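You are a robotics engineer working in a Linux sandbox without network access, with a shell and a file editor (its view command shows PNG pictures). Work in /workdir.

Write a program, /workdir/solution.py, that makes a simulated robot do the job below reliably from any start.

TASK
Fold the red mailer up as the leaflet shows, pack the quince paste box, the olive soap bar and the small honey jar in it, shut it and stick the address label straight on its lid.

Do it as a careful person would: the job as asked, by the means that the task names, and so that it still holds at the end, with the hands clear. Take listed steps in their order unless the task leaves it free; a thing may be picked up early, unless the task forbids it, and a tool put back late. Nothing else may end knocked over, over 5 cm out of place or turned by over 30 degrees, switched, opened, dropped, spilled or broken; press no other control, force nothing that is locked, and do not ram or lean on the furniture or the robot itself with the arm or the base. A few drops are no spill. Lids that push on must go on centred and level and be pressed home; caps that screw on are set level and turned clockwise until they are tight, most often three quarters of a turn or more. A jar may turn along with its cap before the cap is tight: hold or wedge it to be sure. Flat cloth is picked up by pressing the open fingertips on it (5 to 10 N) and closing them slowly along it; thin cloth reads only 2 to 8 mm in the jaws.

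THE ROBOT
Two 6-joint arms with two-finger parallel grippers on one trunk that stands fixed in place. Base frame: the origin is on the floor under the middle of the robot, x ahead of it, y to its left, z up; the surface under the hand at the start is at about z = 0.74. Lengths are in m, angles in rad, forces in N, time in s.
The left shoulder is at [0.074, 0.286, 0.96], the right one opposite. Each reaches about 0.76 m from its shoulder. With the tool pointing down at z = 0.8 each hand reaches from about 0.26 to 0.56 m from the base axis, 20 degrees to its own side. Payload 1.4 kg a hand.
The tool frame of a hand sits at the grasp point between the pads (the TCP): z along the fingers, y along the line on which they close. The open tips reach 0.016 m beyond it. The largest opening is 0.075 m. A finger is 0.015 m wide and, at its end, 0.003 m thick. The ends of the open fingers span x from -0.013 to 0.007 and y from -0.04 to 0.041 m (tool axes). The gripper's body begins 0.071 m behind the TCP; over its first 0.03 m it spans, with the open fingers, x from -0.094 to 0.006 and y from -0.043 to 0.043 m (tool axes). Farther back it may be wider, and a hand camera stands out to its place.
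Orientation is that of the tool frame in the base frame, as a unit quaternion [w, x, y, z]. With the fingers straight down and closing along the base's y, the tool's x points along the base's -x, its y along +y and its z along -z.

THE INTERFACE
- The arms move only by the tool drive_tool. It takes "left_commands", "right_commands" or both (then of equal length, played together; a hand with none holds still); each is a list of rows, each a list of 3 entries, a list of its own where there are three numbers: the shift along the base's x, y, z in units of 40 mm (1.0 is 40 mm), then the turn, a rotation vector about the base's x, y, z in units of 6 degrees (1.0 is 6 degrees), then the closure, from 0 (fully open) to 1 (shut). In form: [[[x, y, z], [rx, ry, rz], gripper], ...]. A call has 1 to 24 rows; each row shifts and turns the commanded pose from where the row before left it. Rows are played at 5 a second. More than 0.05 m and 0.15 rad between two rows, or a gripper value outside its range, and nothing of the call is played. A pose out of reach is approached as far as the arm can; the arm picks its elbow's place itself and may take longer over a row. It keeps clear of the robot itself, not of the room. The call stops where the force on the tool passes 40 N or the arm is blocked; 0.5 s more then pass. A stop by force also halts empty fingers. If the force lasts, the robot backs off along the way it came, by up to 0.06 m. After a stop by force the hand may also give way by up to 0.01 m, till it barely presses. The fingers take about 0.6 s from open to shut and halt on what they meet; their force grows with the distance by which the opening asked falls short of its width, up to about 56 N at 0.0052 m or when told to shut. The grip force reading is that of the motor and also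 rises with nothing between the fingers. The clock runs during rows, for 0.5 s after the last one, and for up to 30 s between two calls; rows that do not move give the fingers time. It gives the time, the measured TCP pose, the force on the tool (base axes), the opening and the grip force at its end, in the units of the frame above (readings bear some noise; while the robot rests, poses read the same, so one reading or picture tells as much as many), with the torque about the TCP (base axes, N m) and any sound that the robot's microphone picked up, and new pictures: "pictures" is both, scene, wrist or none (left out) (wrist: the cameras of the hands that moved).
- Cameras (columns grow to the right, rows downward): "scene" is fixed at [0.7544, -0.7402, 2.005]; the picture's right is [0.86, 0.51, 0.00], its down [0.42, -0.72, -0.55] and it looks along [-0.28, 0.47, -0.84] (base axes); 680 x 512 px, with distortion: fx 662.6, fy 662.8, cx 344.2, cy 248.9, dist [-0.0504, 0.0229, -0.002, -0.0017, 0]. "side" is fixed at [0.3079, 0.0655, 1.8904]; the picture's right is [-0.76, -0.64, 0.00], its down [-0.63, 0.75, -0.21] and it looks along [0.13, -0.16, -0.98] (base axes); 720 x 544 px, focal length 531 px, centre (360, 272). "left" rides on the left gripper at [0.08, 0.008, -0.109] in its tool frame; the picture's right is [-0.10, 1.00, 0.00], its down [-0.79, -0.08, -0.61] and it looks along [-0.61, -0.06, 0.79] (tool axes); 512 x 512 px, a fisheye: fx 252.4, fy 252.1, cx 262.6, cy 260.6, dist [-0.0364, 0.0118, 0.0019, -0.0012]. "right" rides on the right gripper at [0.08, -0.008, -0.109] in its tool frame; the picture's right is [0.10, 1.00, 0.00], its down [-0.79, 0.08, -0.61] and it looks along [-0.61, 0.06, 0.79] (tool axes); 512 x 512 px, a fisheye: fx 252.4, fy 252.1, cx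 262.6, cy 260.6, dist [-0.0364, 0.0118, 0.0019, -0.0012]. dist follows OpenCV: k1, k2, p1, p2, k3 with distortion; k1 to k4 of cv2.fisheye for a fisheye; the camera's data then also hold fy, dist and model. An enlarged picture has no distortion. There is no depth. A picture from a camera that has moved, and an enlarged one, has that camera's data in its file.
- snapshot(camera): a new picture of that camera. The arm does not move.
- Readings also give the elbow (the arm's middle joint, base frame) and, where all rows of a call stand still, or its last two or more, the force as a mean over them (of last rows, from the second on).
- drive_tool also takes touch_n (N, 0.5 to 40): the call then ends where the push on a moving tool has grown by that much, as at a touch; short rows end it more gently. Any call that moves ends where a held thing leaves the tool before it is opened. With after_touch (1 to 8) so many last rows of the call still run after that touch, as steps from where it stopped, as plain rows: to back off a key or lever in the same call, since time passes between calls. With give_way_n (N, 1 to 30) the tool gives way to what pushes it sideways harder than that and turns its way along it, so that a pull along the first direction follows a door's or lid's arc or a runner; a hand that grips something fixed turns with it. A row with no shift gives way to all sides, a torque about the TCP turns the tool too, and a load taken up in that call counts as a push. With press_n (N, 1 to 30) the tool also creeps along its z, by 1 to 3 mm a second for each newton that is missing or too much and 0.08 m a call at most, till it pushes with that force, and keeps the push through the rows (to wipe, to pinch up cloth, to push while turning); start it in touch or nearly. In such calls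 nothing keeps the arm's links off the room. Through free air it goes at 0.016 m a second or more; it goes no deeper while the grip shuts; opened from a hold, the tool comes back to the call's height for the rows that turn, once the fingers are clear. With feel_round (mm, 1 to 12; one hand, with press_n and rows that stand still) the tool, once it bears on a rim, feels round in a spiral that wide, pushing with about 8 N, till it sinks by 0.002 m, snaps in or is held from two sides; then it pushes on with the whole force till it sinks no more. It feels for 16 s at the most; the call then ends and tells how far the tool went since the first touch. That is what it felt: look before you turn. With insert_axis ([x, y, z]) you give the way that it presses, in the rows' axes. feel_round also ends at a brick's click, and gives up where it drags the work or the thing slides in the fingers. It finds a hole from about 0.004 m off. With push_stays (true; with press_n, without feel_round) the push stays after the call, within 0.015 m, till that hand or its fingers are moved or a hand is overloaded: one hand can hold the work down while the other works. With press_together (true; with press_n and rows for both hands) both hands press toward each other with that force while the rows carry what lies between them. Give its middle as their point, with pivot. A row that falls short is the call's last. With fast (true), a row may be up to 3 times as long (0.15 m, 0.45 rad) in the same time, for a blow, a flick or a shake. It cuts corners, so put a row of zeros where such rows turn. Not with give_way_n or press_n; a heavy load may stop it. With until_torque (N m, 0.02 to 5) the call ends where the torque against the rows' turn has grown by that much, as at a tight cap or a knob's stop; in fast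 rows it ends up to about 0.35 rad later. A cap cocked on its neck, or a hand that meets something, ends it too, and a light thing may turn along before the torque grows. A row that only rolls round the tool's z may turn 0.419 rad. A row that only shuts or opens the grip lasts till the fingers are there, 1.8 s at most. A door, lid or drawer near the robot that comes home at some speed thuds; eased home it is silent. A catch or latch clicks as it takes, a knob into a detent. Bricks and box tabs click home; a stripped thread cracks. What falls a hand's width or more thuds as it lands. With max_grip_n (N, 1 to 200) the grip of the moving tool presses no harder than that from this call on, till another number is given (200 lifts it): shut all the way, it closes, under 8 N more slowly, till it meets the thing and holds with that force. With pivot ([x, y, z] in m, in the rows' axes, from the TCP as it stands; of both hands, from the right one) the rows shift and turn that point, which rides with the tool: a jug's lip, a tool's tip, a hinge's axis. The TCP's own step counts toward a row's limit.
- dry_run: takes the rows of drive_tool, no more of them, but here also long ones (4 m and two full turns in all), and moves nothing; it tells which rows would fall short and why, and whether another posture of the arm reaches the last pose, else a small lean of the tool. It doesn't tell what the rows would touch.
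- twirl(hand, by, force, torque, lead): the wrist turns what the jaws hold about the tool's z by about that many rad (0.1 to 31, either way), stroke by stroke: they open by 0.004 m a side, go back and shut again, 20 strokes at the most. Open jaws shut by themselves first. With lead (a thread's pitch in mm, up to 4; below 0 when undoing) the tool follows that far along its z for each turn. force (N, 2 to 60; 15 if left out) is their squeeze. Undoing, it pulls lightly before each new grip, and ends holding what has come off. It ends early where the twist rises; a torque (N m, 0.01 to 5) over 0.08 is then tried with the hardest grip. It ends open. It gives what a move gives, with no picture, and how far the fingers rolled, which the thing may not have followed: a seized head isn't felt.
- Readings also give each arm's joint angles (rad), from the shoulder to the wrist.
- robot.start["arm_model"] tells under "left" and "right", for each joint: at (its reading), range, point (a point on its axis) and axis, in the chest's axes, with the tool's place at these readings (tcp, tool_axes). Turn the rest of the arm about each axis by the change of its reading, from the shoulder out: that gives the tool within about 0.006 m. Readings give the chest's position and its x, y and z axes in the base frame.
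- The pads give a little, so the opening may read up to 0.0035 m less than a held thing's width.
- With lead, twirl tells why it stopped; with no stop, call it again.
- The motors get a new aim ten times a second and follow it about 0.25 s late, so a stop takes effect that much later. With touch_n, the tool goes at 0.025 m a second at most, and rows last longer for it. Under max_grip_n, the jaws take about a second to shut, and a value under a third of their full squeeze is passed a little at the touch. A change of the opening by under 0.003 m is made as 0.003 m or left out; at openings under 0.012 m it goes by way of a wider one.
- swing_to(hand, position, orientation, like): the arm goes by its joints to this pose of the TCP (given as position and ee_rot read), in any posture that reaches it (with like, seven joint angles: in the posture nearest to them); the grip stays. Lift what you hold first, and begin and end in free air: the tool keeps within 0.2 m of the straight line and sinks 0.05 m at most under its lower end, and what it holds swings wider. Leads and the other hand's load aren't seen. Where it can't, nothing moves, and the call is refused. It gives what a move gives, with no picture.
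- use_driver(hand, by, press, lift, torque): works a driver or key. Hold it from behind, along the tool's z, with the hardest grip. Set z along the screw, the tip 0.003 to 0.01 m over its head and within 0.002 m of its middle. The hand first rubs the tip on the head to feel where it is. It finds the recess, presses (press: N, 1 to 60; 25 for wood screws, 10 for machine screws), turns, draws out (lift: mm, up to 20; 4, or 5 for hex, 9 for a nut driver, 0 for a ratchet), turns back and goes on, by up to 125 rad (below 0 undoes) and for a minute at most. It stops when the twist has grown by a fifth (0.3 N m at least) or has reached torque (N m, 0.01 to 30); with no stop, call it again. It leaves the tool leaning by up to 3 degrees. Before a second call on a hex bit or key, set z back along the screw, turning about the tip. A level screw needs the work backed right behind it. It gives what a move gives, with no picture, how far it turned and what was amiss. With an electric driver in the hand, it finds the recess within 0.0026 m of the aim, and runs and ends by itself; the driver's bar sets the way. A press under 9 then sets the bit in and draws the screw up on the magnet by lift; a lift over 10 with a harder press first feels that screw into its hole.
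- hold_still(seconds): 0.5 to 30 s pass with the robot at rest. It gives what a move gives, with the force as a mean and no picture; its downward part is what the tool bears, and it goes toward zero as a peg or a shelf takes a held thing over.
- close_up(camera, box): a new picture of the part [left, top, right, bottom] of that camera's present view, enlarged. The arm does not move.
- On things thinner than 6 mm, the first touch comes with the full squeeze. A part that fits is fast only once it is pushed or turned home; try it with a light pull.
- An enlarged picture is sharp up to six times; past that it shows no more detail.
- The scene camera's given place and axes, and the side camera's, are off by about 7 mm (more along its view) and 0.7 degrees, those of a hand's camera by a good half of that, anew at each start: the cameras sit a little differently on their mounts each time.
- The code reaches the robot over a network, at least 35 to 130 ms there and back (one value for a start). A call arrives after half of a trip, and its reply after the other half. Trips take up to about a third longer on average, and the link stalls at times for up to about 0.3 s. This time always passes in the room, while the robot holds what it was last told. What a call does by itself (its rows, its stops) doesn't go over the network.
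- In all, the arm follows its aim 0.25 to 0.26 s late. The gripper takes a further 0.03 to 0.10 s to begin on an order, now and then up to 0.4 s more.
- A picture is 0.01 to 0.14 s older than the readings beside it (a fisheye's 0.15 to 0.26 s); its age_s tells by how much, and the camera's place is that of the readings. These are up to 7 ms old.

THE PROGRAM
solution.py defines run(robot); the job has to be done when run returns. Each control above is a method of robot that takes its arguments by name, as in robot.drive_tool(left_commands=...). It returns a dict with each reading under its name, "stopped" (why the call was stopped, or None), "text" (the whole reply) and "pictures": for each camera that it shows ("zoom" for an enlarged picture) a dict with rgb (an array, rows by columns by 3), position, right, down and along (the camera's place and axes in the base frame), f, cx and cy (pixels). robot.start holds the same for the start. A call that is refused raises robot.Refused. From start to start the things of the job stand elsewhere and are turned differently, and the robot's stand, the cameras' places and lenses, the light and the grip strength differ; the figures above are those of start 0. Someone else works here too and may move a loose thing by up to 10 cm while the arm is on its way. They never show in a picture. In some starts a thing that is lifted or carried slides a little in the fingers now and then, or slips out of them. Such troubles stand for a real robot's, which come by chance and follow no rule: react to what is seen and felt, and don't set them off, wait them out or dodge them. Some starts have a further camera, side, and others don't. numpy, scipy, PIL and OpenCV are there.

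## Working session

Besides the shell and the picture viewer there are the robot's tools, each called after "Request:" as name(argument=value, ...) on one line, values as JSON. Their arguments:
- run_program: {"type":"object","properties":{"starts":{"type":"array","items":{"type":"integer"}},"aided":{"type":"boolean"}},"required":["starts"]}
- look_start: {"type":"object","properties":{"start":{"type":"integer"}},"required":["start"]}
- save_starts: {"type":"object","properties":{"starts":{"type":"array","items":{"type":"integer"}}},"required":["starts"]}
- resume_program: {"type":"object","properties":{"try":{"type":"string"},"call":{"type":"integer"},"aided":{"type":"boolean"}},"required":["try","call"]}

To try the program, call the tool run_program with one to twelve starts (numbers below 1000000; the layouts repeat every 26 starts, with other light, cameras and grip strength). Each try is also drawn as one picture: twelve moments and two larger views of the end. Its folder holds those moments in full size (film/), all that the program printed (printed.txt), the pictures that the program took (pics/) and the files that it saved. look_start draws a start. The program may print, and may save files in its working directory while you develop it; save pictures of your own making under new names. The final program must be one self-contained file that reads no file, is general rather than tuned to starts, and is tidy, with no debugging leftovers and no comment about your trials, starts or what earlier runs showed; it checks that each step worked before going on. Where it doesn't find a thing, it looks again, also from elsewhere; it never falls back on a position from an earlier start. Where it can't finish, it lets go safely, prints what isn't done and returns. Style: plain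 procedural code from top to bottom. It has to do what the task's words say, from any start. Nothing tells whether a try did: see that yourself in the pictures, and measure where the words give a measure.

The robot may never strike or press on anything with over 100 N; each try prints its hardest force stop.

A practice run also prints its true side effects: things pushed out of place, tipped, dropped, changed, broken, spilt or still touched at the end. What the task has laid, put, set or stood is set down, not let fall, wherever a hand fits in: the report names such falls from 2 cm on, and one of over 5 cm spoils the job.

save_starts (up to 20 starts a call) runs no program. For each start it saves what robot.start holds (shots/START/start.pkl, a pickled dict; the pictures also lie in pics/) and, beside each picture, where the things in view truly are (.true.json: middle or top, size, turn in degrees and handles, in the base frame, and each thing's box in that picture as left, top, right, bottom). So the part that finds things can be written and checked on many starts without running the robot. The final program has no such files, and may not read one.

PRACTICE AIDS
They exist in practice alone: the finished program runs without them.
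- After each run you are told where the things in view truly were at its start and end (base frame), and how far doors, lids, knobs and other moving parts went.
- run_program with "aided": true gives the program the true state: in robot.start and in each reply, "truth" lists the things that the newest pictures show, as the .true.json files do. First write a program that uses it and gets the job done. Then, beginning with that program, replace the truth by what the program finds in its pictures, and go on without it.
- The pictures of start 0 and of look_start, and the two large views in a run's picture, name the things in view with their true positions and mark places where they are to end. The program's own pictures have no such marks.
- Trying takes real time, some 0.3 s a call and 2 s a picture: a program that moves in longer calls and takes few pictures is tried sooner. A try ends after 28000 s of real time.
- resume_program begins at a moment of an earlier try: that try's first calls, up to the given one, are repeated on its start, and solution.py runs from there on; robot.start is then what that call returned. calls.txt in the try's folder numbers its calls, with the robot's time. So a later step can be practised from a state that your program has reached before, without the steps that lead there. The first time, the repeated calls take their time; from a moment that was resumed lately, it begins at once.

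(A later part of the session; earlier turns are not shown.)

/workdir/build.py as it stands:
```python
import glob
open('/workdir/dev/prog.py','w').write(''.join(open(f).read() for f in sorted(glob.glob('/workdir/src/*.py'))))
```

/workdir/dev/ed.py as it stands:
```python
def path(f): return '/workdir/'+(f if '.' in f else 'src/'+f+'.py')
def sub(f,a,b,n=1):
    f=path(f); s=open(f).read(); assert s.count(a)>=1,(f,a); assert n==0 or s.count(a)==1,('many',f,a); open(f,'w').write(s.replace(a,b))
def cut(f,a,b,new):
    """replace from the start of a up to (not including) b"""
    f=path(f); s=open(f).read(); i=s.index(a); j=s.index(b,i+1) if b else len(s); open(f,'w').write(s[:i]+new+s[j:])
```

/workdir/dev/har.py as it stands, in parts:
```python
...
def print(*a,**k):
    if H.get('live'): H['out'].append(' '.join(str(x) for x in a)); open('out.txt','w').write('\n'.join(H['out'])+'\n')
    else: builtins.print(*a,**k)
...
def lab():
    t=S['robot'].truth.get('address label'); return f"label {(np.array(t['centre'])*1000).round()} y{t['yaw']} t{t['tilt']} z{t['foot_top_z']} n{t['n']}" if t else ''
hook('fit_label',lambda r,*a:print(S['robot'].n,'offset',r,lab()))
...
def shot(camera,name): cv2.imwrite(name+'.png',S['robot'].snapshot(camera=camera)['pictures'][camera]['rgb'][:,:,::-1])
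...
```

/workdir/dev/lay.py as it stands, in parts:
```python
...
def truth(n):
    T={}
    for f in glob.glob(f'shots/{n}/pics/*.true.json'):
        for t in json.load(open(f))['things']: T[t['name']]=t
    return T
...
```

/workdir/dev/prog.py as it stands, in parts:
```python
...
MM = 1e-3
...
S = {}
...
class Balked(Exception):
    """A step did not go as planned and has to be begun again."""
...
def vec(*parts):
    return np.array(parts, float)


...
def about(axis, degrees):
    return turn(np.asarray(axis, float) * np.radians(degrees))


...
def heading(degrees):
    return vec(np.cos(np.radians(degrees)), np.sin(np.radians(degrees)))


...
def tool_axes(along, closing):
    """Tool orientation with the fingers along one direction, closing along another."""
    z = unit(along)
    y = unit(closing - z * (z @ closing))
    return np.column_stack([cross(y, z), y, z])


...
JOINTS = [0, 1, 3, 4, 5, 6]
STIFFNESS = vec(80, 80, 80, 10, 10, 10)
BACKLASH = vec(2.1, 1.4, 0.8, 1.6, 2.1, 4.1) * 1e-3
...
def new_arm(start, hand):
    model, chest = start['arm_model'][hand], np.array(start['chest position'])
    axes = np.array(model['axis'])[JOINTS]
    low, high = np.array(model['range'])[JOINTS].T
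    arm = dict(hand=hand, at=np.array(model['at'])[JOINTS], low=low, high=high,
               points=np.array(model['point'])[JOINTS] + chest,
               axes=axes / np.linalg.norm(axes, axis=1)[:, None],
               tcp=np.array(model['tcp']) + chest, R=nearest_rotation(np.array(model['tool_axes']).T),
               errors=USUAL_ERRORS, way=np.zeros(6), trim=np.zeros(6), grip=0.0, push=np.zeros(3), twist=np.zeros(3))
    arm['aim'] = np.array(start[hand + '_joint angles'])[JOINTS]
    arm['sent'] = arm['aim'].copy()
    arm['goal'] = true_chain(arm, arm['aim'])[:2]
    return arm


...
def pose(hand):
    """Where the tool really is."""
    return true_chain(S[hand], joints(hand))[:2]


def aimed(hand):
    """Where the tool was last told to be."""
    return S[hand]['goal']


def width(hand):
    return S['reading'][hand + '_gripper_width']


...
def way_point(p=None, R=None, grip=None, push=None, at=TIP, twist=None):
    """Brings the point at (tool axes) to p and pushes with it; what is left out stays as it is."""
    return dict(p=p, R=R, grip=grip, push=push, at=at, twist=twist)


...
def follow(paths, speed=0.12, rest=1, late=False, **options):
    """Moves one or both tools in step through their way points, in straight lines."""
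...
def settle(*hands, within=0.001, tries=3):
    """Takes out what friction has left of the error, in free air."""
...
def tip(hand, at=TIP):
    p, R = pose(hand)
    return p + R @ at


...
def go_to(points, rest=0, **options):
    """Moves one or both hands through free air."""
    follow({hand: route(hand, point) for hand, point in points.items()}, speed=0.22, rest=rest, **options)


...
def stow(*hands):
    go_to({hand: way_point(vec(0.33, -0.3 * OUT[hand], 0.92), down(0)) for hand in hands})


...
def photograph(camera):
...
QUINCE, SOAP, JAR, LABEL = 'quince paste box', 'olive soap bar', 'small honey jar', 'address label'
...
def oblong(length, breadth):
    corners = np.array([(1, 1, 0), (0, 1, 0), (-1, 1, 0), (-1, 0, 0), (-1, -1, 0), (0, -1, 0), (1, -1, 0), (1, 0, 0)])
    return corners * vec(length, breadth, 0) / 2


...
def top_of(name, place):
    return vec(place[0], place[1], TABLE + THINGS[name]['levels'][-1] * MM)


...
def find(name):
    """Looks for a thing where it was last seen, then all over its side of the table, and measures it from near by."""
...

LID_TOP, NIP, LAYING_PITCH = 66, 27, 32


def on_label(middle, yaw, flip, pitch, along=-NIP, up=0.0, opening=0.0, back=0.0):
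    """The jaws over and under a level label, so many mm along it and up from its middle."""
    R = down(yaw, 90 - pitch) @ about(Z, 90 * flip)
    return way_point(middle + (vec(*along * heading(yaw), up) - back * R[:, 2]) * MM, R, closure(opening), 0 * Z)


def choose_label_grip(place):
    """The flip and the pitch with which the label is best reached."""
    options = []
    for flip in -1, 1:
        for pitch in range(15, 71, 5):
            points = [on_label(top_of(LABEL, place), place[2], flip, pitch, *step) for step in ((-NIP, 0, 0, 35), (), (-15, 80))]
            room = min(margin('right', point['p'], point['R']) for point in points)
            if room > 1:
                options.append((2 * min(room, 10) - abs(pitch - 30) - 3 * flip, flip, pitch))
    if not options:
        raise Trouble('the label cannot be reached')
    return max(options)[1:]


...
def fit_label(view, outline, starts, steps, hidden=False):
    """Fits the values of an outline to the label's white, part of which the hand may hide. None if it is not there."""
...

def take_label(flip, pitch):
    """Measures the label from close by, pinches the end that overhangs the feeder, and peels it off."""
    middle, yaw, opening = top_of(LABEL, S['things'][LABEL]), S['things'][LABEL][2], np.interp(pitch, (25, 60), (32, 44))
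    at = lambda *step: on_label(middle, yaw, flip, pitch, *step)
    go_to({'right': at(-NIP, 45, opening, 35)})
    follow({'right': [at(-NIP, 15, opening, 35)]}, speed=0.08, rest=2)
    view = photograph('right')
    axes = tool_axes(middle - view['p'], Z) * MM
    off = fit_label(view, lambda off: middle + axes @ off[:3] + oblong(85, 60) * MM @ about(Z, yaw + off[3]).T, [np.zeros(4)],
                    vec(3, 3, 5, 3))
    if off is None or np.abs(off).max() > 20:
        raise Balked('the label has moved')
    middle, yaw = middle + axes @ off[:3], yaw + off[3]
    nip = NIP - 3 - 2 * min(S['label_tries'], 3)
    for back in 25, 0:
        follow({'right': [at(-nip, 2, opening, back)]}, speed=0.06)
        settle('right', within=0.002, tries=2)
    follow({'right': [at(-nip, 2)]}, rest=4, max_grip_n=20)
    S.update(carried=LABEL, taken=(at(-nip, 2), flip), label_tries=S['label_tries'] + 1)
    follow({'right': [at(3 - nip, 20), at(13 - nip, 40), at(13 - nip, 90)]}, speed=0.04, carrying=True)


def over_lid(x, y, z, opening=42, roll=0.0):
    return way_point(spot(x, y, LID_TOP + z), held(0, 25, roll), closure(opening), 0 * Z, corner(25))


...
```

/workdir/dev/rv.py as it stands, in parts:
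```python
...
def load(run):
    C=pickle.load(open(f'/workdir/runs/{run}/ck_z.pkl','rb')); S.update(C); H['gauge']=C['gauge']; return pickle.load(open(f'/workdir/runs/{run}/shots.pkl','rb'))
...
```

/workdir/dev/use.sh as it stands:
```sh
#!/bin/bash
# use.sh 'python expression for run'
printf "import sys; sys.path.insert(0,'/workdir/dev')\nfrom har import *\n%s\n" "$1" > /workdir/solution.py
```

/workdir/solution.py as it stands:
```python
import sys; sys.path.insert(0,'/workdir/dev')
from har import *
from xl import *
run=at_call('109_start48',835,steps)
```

View /tmp/m.png

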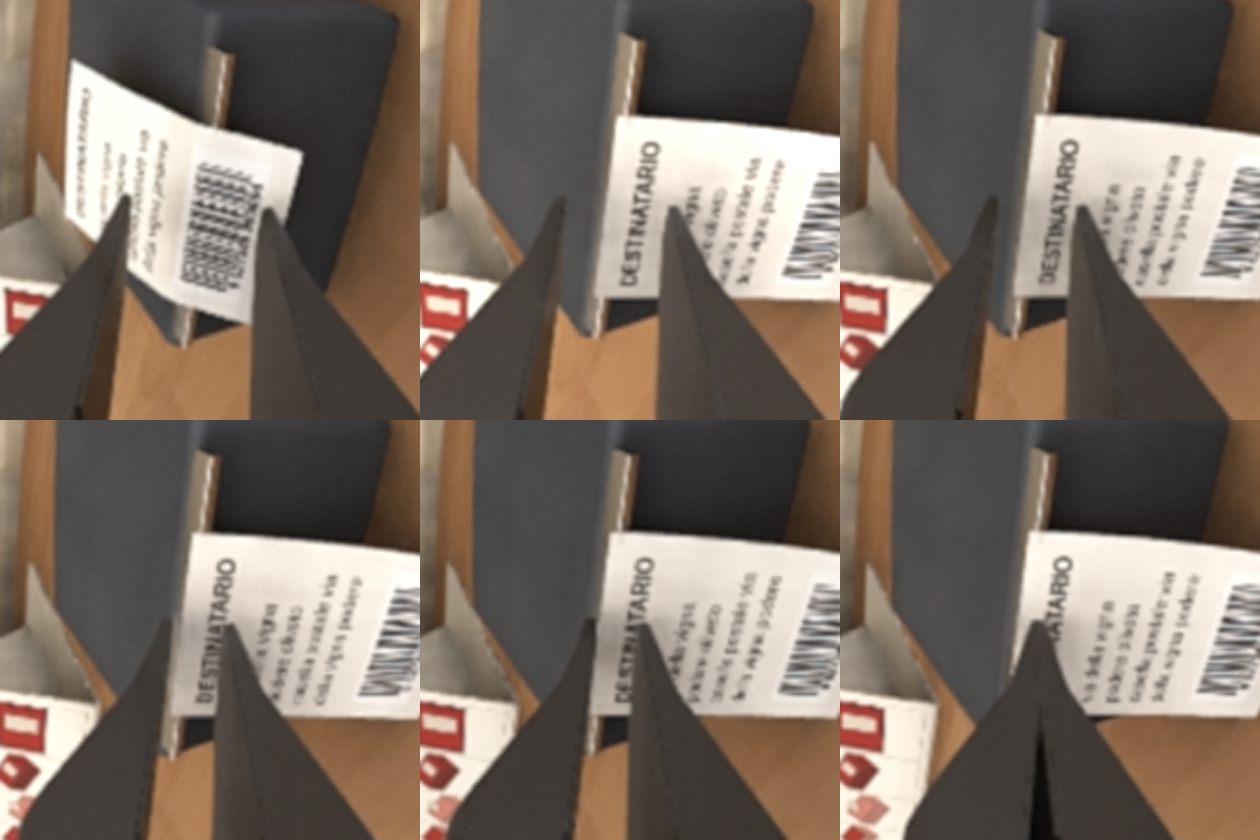

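```bash
cd /workdir; cat src/c_flat.py; cat > /tmp/a.py <<'E'
import pickle,glob,collections,numpy as np
c=collections.Counter()
for f in glob.glob('/workdir/runs/109_*/log.pkl'):
    for l in pickle.load(open(f,'rb')):
        for h in ('left','right'):
            w=l[3][h][1]
            if w<0.001: c[(l[1].split(':')[0] if l[1].split(':')[0] in('take_label','lay_label') else 'other',h,w)]+=1
for k in sorted(c): print(k,c[k])
E
python3 /tmp/a.py
```

```text
# ---------------------------------------------------------------- learning the arms' errors from the flat blank

MIDDLE = vec(0, 55, 0)
JOINT_NOISE = vec(1, 1, 1, 2.5, 2.5, 2.5) * 1e-3


def box_frame(x, y, yaw):
    return about(Z, yaw), vec(x, y, TABLE)


def spot(x, y, z=0.0):
    """A point of the mailer's frame (mm) in the base frame."""
    B, origin = box_frame(*S['mailer'][:3])
    return origin + B @ vec(x, y, z) * MM


def way(x, y, z=0.0):
    return about(Z, S['mailer'][2]) @ vec(x, y, z)


def held(yaw=0.0, lean=0.0, roll=0.0):
    return down(S['mailer'][2] + yaw, lean, roll)


def gaze(target, R, far):
    """The way point from which the hand's camera sees a target from so far, clear of the fingers."""
    return way_point(target - R @ (far * unit(vec(-0.15, 0, 1)) + EYE - TIP), R, 0)


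def viewpoints(hand, target, count):
    """Safe poses from which the hand sees the target, as unlike each other as can be, in a short order."""
    points, angles = [], []
    for yaw in azimuth(hand, target) + vec(-80, -40, 0, 40, 80):
        for lean, roll, far in [(l, r, f) for l in (0, 20, 40) for r in (-40, 0, 40) for f in (0.28, 0.36)]:
            point = gaze(target, down(yaw, lean, roll), far)
            if point['p'][2] > 0.87 and 0.25 < point['p'][0] < 0.58 and margin(hand, point['p'], point['R']) > 10:
                q = reach(hand, point['p'], point['R'])
                if clearance(hand, q) > 0.08:
                    points.append(point)
                    angles.append(q)
    if len(points) < count:
        raise Trouble('the blank cannot be seen from enough sides')
    gaps = np.linalg.norm(np.array(angles)[:, None] - angles, axis=2)
    chosen = [gaps.sum(1).argmin()]
    while len(chosen) < count:
        chosen.append(gaps[chosen].min(0).argmax())
    tour = chosen[:1]
    while len(tour) < count:
        tour.append(min(set(chosen) - set(tour), key=lambda i: gaps[tour[-1], i]))
    return [points[i] for i in tour]


def sighting(view):
    """Where a hand's camera stood relative to the flat blank, or None if it did not see it well."""
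    steps = np.r_[0.02, 0.02, 4, np.zeros(len(NAMES) - 1)]
    state = climb(outline_score([view]), S['mailer'], steps)[0]
    fit = fit_mailer([view], state, 0 * state, (14, 9, 5, 3, 2, 2), (0.02, 0.1))
    if fit['fitting'] < 110 or fit['share'] < 0.75:
        return None
    B, origin = box_frame(*state[:3])
    real = fit['views'][0]
    points, axes = chain(S[view['arm']], view['q'])[2:]
    sway = np.vstack([cross(axes, view['p'] - points).T, axes.T]) * JOINT_NOISE
    doubt = fit['doubt'][-6:, -6:] + sway @ sway.T + np.diag([0.0004] * 3 + [0.001] * 3) ** 2
    return dict({key: view[key] for key in ('arm', 'q', 'way', 'mount')}, p=B.T @ (real['p'] - origin), R=B.T @ real['R'],
                weight=np.linalg.inv(np.linalg.cholesky(doubt)))


def fit_errors(rounds):
    """Fits both arms' errors and the blank's place in each round of sightings. Returns the misfit of the last round."""
    def misfits(v):
        parts = []
        for sightings, place in zip(rounds, v[36:].reshape(-1, 3)):
            B, origin = box_frame(*place)
            for seen in sightings:
                p, R = camera_pose(seen, v[18 * HANDS.index(seen['arm']):][:18])
                parts.append(seen['weight'] @ np.r_[p - origin - B @ seen['p'], turn_of(R @ (B @ seen['R']).T)])
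        return np.r_[(v[:36] - np.tile(USUAL_ERRORS, 2)) / np.tile(ERROR_SPREAD, 2), np.ravel(parts)]

    start = np.r_[S['left']['errors'], S['right']['errors'], np.ravel(S['places'] + [S['mailer'][:3]])]
    scale = np.r_[ERROR_SPREAD, ERROR_SPREAD, [0.01, 0.01, 1] * len(rounds)]
    result = least_squares(misfits, start, x_scale=scale, max_nfev=8)
    result = least_squares(misfits, result.x, x_scale=scale, loss='soft_l1', f_scale=2.5, max_nfev=8)
    return result.x, np.sqrt((result.fun[-6 * len(rounds[-1]):].reshape(-1, 6) ** 2).mean(1))


def stand_by(*hands):
    go_to({hand: way_point(vec(0.27, -0.42 * OUT[hand], 0.97), down(-30 * OUT[hand]), 0) for hand in hands})


def find_blank():
    """Looks for the flat blank with one camera after another."""
    for camera in 'scene', 'left', 'right':
        if camera in HANDS:
            go_to({camera: gaze(vec(0.43, -0.05 * OUT[camera], TABLE), down(40 * OUT[camera], 25), 0.45)}, rest=2)
        view = photograph(camera)
        if camera in HANDS:
            stand_by(camera)
        state = search_blank([view])
        fit = fit_mailer([view], state, 0 * state, (12, 8, 5, 3, 2, 2), (0.02, 0.05))
        if fit['fitting'] > 100 and fit['share'] > 0.7:
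            S['mailer'] = state
            return
    raise Trouble('the flat mailer is not found')


def calibrate(count):
    """Photographs the flat blank from many poses of both hands, and learns from that where the hands really are."""
    for _ in range(3):
        stand_by(*HANDS)
        find_blank()
        sightings = []
        for hand in HANDS:
            for point in viewpoints(hand, spot(*MIDDLE), count):
                go_to({hand: point}, rest=2)
                sightings.append(sighting(photograph(hand)))
            stand_by(hand)
        sightings = [seen for seen in sightings if seen]
        if min(sum(seen['arm'] == hand for seen in sightings) for hand in HANDS) < count - 2:
            continue
        fitted, misfit = fit_errors(S['rounds'] + [sightings])
        if (misfit > 2.5).sum() > 1:
            continue
        S['rounds'].append(sightings)
        S['places'] = list(fitted[36:].reshape(-1, 3))
        S['mailer'][:3] = fitted[-3:]
        for hand, errors in zip(HANDS, fitted[:36].reshape(2, 18)):
            S[hand]['errors'] = errors
            S[hand]['goal'] = true_chain(S[hand], S[hand]['aim'])[:2]
        return
    raise Trouble('the arms could not be calibrated on the blank')


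def begin(robot):
    S.clear()
    S.update(robot=robot, reading=robot.start, gains={}, rounds=[], places=[], things={}, edges={}, holder=None, carried=None, locked=[], packed=[],
             stuck=None, spin=0.0, clicks=0, label_tries=0)
    for hand in HANDS:
        S[hand] = new_arm(robot.start, hand)
('lay_label', 'left', 0.0) 159
('lay_label', 'right', 0.0) 35
('lay_label', 'right', 0.0002) 69
('lay_label', 'right', 0.0003) 66
('lay_label', 'right', 0.0004) 87
('other', 'left', 0.0) 1942
('other', 'left', 0.0006) 2
('other', 'right', 0.0) 2311
('other', 'right', 0.0002) 7
('other', 'right', 0.0003) 6
('other', 'right', 0.0004) 8
('take_label', 'right', 0.0) 13
('take_label', 'right', 0.0002) 5
('take_label', 'right', 0.0003) 6
('take_label', 'right', 0.0004) 8
```

```bash
cd /workdir; cat dev/ed.py; cat > /tmp/e.py <<'E'
import sys; sys.path.insert(0,'/workdir/dev')
from ed import *
cut('g_label','def take_label(flip, pitch):','def over_lid(','''def label_jaws(pitch):
    """The opening that goes round the label's end at this pitch, and where along the label the lower finger is well short of it."""
    opening = np.interp(pitch, (25, 60), (32, 44))
    return opening, opening / 2 * np.sin(np.radians(pitch)) - 62


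def label_in_jaws():
    return 0.1 < width('right') / MM < 2


def take_label(flip, pitch):
    """Measures the label from close by, slides the jaws level over the end that overhangs the feeder, and peels it off."""
    middle, yaw, (opening, short) = top_of(LABEL, S['things'][LABEL]), S['things'][LABEL][2], label_jaws(pitch)
    at = lambda *step: on_label(middle, yaw, flip, pitch, *step)
    go_to({'right': at(-NIP, 45, opening, 35)})
    follow({'right': [at(-NIP, 15, opening, 35)]}, speed=0.08, rest=2)
    view = photograph('right')
    axes = tool_axes(middle - view['p'], Z) * MM
    off = fit_label(view, lambda off: middle + axes @ off[:3] + oblong(*LABEL_AS_SEEN) * MM @ about(Z, yaw + off[3]).T, [np.zeros(4)],
                    vec(3, 3, 5, 3))
    if off is None or np.abs(off).max() > 20:
        raise Balked('the label has moved')
    middle, yaw = middle + axes @ off[:3], yaw + off[3]
    nip = NIP + (0, -4, 4, -7)[S['label_tries'] % 4]
    S['label_tries'] += 1
    follow({'right': [at(short, 10, opening, 10), at(short, -1, opening)]}, speed=0.06)
    settle('right', within=0.002, tries=2)
    follow({'right': [at(-nip, -1, opening)]}, speed=0.04)
    settle('right', within=0.002, tries=2)
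    follow({'right': [at(-nip, 2)]}, rest=4, max_grip_n=20)
    if not label_in_jaws():
        follow({'right': [at(-nip, 2, opening), at(short, 0, opening), at(short, 20, opening, 20)]}, speed=0.04, max_grip_n=200)
        raise Balked('the label was missed')
    S.update(carried=LABEL, taken=(at(-nip, 2), flip))
    follow({'right': [at(3 - nip, 20), at(13 - nip, 40), at(13 - nip, 90)]}, speed=0.04, carrying=True)


''')
sub('g_label',"LID_TOP, NIP, LAYING_PITCH = 66, 27, 32\n","LID_TOP, NIP, LAYING_PITCH = 66, 27, 32\nLABEL_AS_SEEN = 87.5, 61.8\n")
sub('g_label',"""            points = [on_label(top_of(LABEL, place), place[2], flip, pitch, *step) for step in ((-NIP, 0, 0, 35), (), (-15, 80))]
""","""            points = [on_label(top_of(LABEL, place), place[2], flip, pitch, *step)
                      for step in ((-NIP, 0, 0, 35), (label_jaws(pitch)[1],), (), (-15, 80))]
""")
sub('a_core',"""    low, high = np.array(model['range'])[JOINTS].T
""","""    low, high = np.array(model['range'])[JOINTS].T
    low[2] = max(low[2], LEAST_ELBOW)
""")
sub('a_core',"""STIFFNESS = """,'''LEAST_ELBOW = np.radians(22)
STIFFNESS = ''')
E
python3 /tmp/e.py; python3 build.py; cat > /tmp/a.py <<'E'
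import pickle,glob,collections,numpy as np
c={}
for f in glob.glob('/workdir/runs/109_*/log.pkl'):
    for l in pickle.load(open(f,'rb')):
        for h in ('left','right'):
            e=np.degrees(l[7][h]['aim'][2]); k=l[1].split(':')[0]
            if e<45 and l[7][h]['rows']: c.setdefault((k,h,f[14:25]),[]).append(round(e))
for k in sorted(c): print(k,c[k])
E
python3 /tmp/a.py
```

```text
def path(f): return '/workdir/'+(f if '.' in f else 'src/'+f+'.py')
def sub(f,a,b,n=1):
    f=path(f); s=open(f).read(); assert s.count(a)>=1,(f,a); assert n==0 or s.count(a)==1,('many',f,a); open(f,'w').write(s.replace(a,b))
def cut(f,a,b,new):
    """replace from the start of a up to (not including) b"""
    f=path(f); s=open(f).read(); i=s.index(a); j=s.index(b,i+1) if b else len(s); open(f,'w').write(s[:i]+new+s[j:])
('calibrate', 'left', '109_start32') [41, 40, 40]
('calibrate', 'left', '109_start47') [36, 36]
('calibrate', 'left', '109_start51') [45, 45]
('calibrate', 'right', '109_start31') [42, 42]
('calibrate', 'right', '109_start49') [44, 43, 43]
('enter_wings', 'left', '109_start34') [41]
('enter_wings', 'left', '109_start46') [44, 43, 42]
('lift_edge', 'right', '109_start50') [42, 42, 39]
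('lock_side', 'right', '109_start50') [32]
('look_at', 'left', '109_start47') [20]
('look_at', 'left', '109_start50') [14, 25]
('look_at', 'right', '109_start47') [44, 40, 39]
('look_at', 'right', '109_start48') [41, 39, 37, 37, 38]
('observe', 'right', '109_start46') [44, 44, 45]
('observe', 'right', '109_start49') [43, 43, 43, 42]
('observe', 'right', '109_start50') [41, 41, 39, 41, 41]
('pack', 'left', '109_start46') [44]
('pack', 'left', '109_start47') [32]
('pack', 'left', '109_start48') [29]
('pack', 'left', '109_start50') [33]
('park', 'left', '109_start32') [37]
('park', 'left', '109_start47') [33]
('park', 'left', '109_start48') [30]
('park', 'right', '109_start27') [4, 4, 4, 4]
('pick_up', 'left', '109_start47') [27, 30, 30, 30, 30, 34, 34, 31, 39]
('pick_up', 'left', '109_start48') [27, 30, 30, 30, 30, 31, 31, 30, 37, 42, 42, 42, 42, 45, 45, 42]
('pick_up', 'left', '109_start50') [42]
('put_back', 'right', '109_start27') [27, 28, 27, 27]
('set_down', 'left', '109_start32') [37, 37, 37, 39, 39, 32]
('set_down', 'left', '109_start49') [45]
('set_down', 'right', '109_start27') [4, 4, 4, 4, 4, 4, 4, 4, 4]
('withdraw', 'right', '109_start50') [39]
('work', 'right', '109_start50') [41, 43]
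```

```bash
cd /workdir; cat > dev/xl.py <<'E'
from har import *
import har
real_on=P.on_label; real_in=P.label_in_jaws; B=dict(a=0,u=0,lift=False,i=0)
P.on_label=lambda middle,yaw,*a,**k: real_on(middle+vec(*B['a']*heading(yaw),B['u'])*MM,yaw,*a,**k)
def fake():
    shot('right',f's{B["i"]}'); B['i']+=1
    har.print('   closed',B['a'],B['u'],'w',round(width('right')*1000,1),'err',(pose('right')[0]-aimed('right')[0])*1000,lab()); return real_in() and B['lift']
P.label_in_jaws=fake
def trials(biases):
    def go():
        for i,(a,u) in enumerate(biases):
            B.update(a=0,u=0); flip,pitch=choose_label_grip(P.find(LABEL)); 
            if i==0: stow('right'); har.print('grip',flip,pitch)
            B.update(a=a,u=u,lift=i==len(biases)-1); S['label_tries']=0
            try: P.take_label(flip,pitch)
            except Balked: pass
            shot('right','t'); t=S['robot'].truth['address label']; har.print('   after',lab())
            if t['tilt']>8: return
            follow({'right':[way_point(tip('right')+0.06*Z)]},max_grip_n=200)
    return go
E
dev/use.sh "from xl import *
run=staged('cal',extra=trials([(0,0),(-5,0),(5,0),(0,5),(0,-5),(0,0)]))"
```

```text
(no output)
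```

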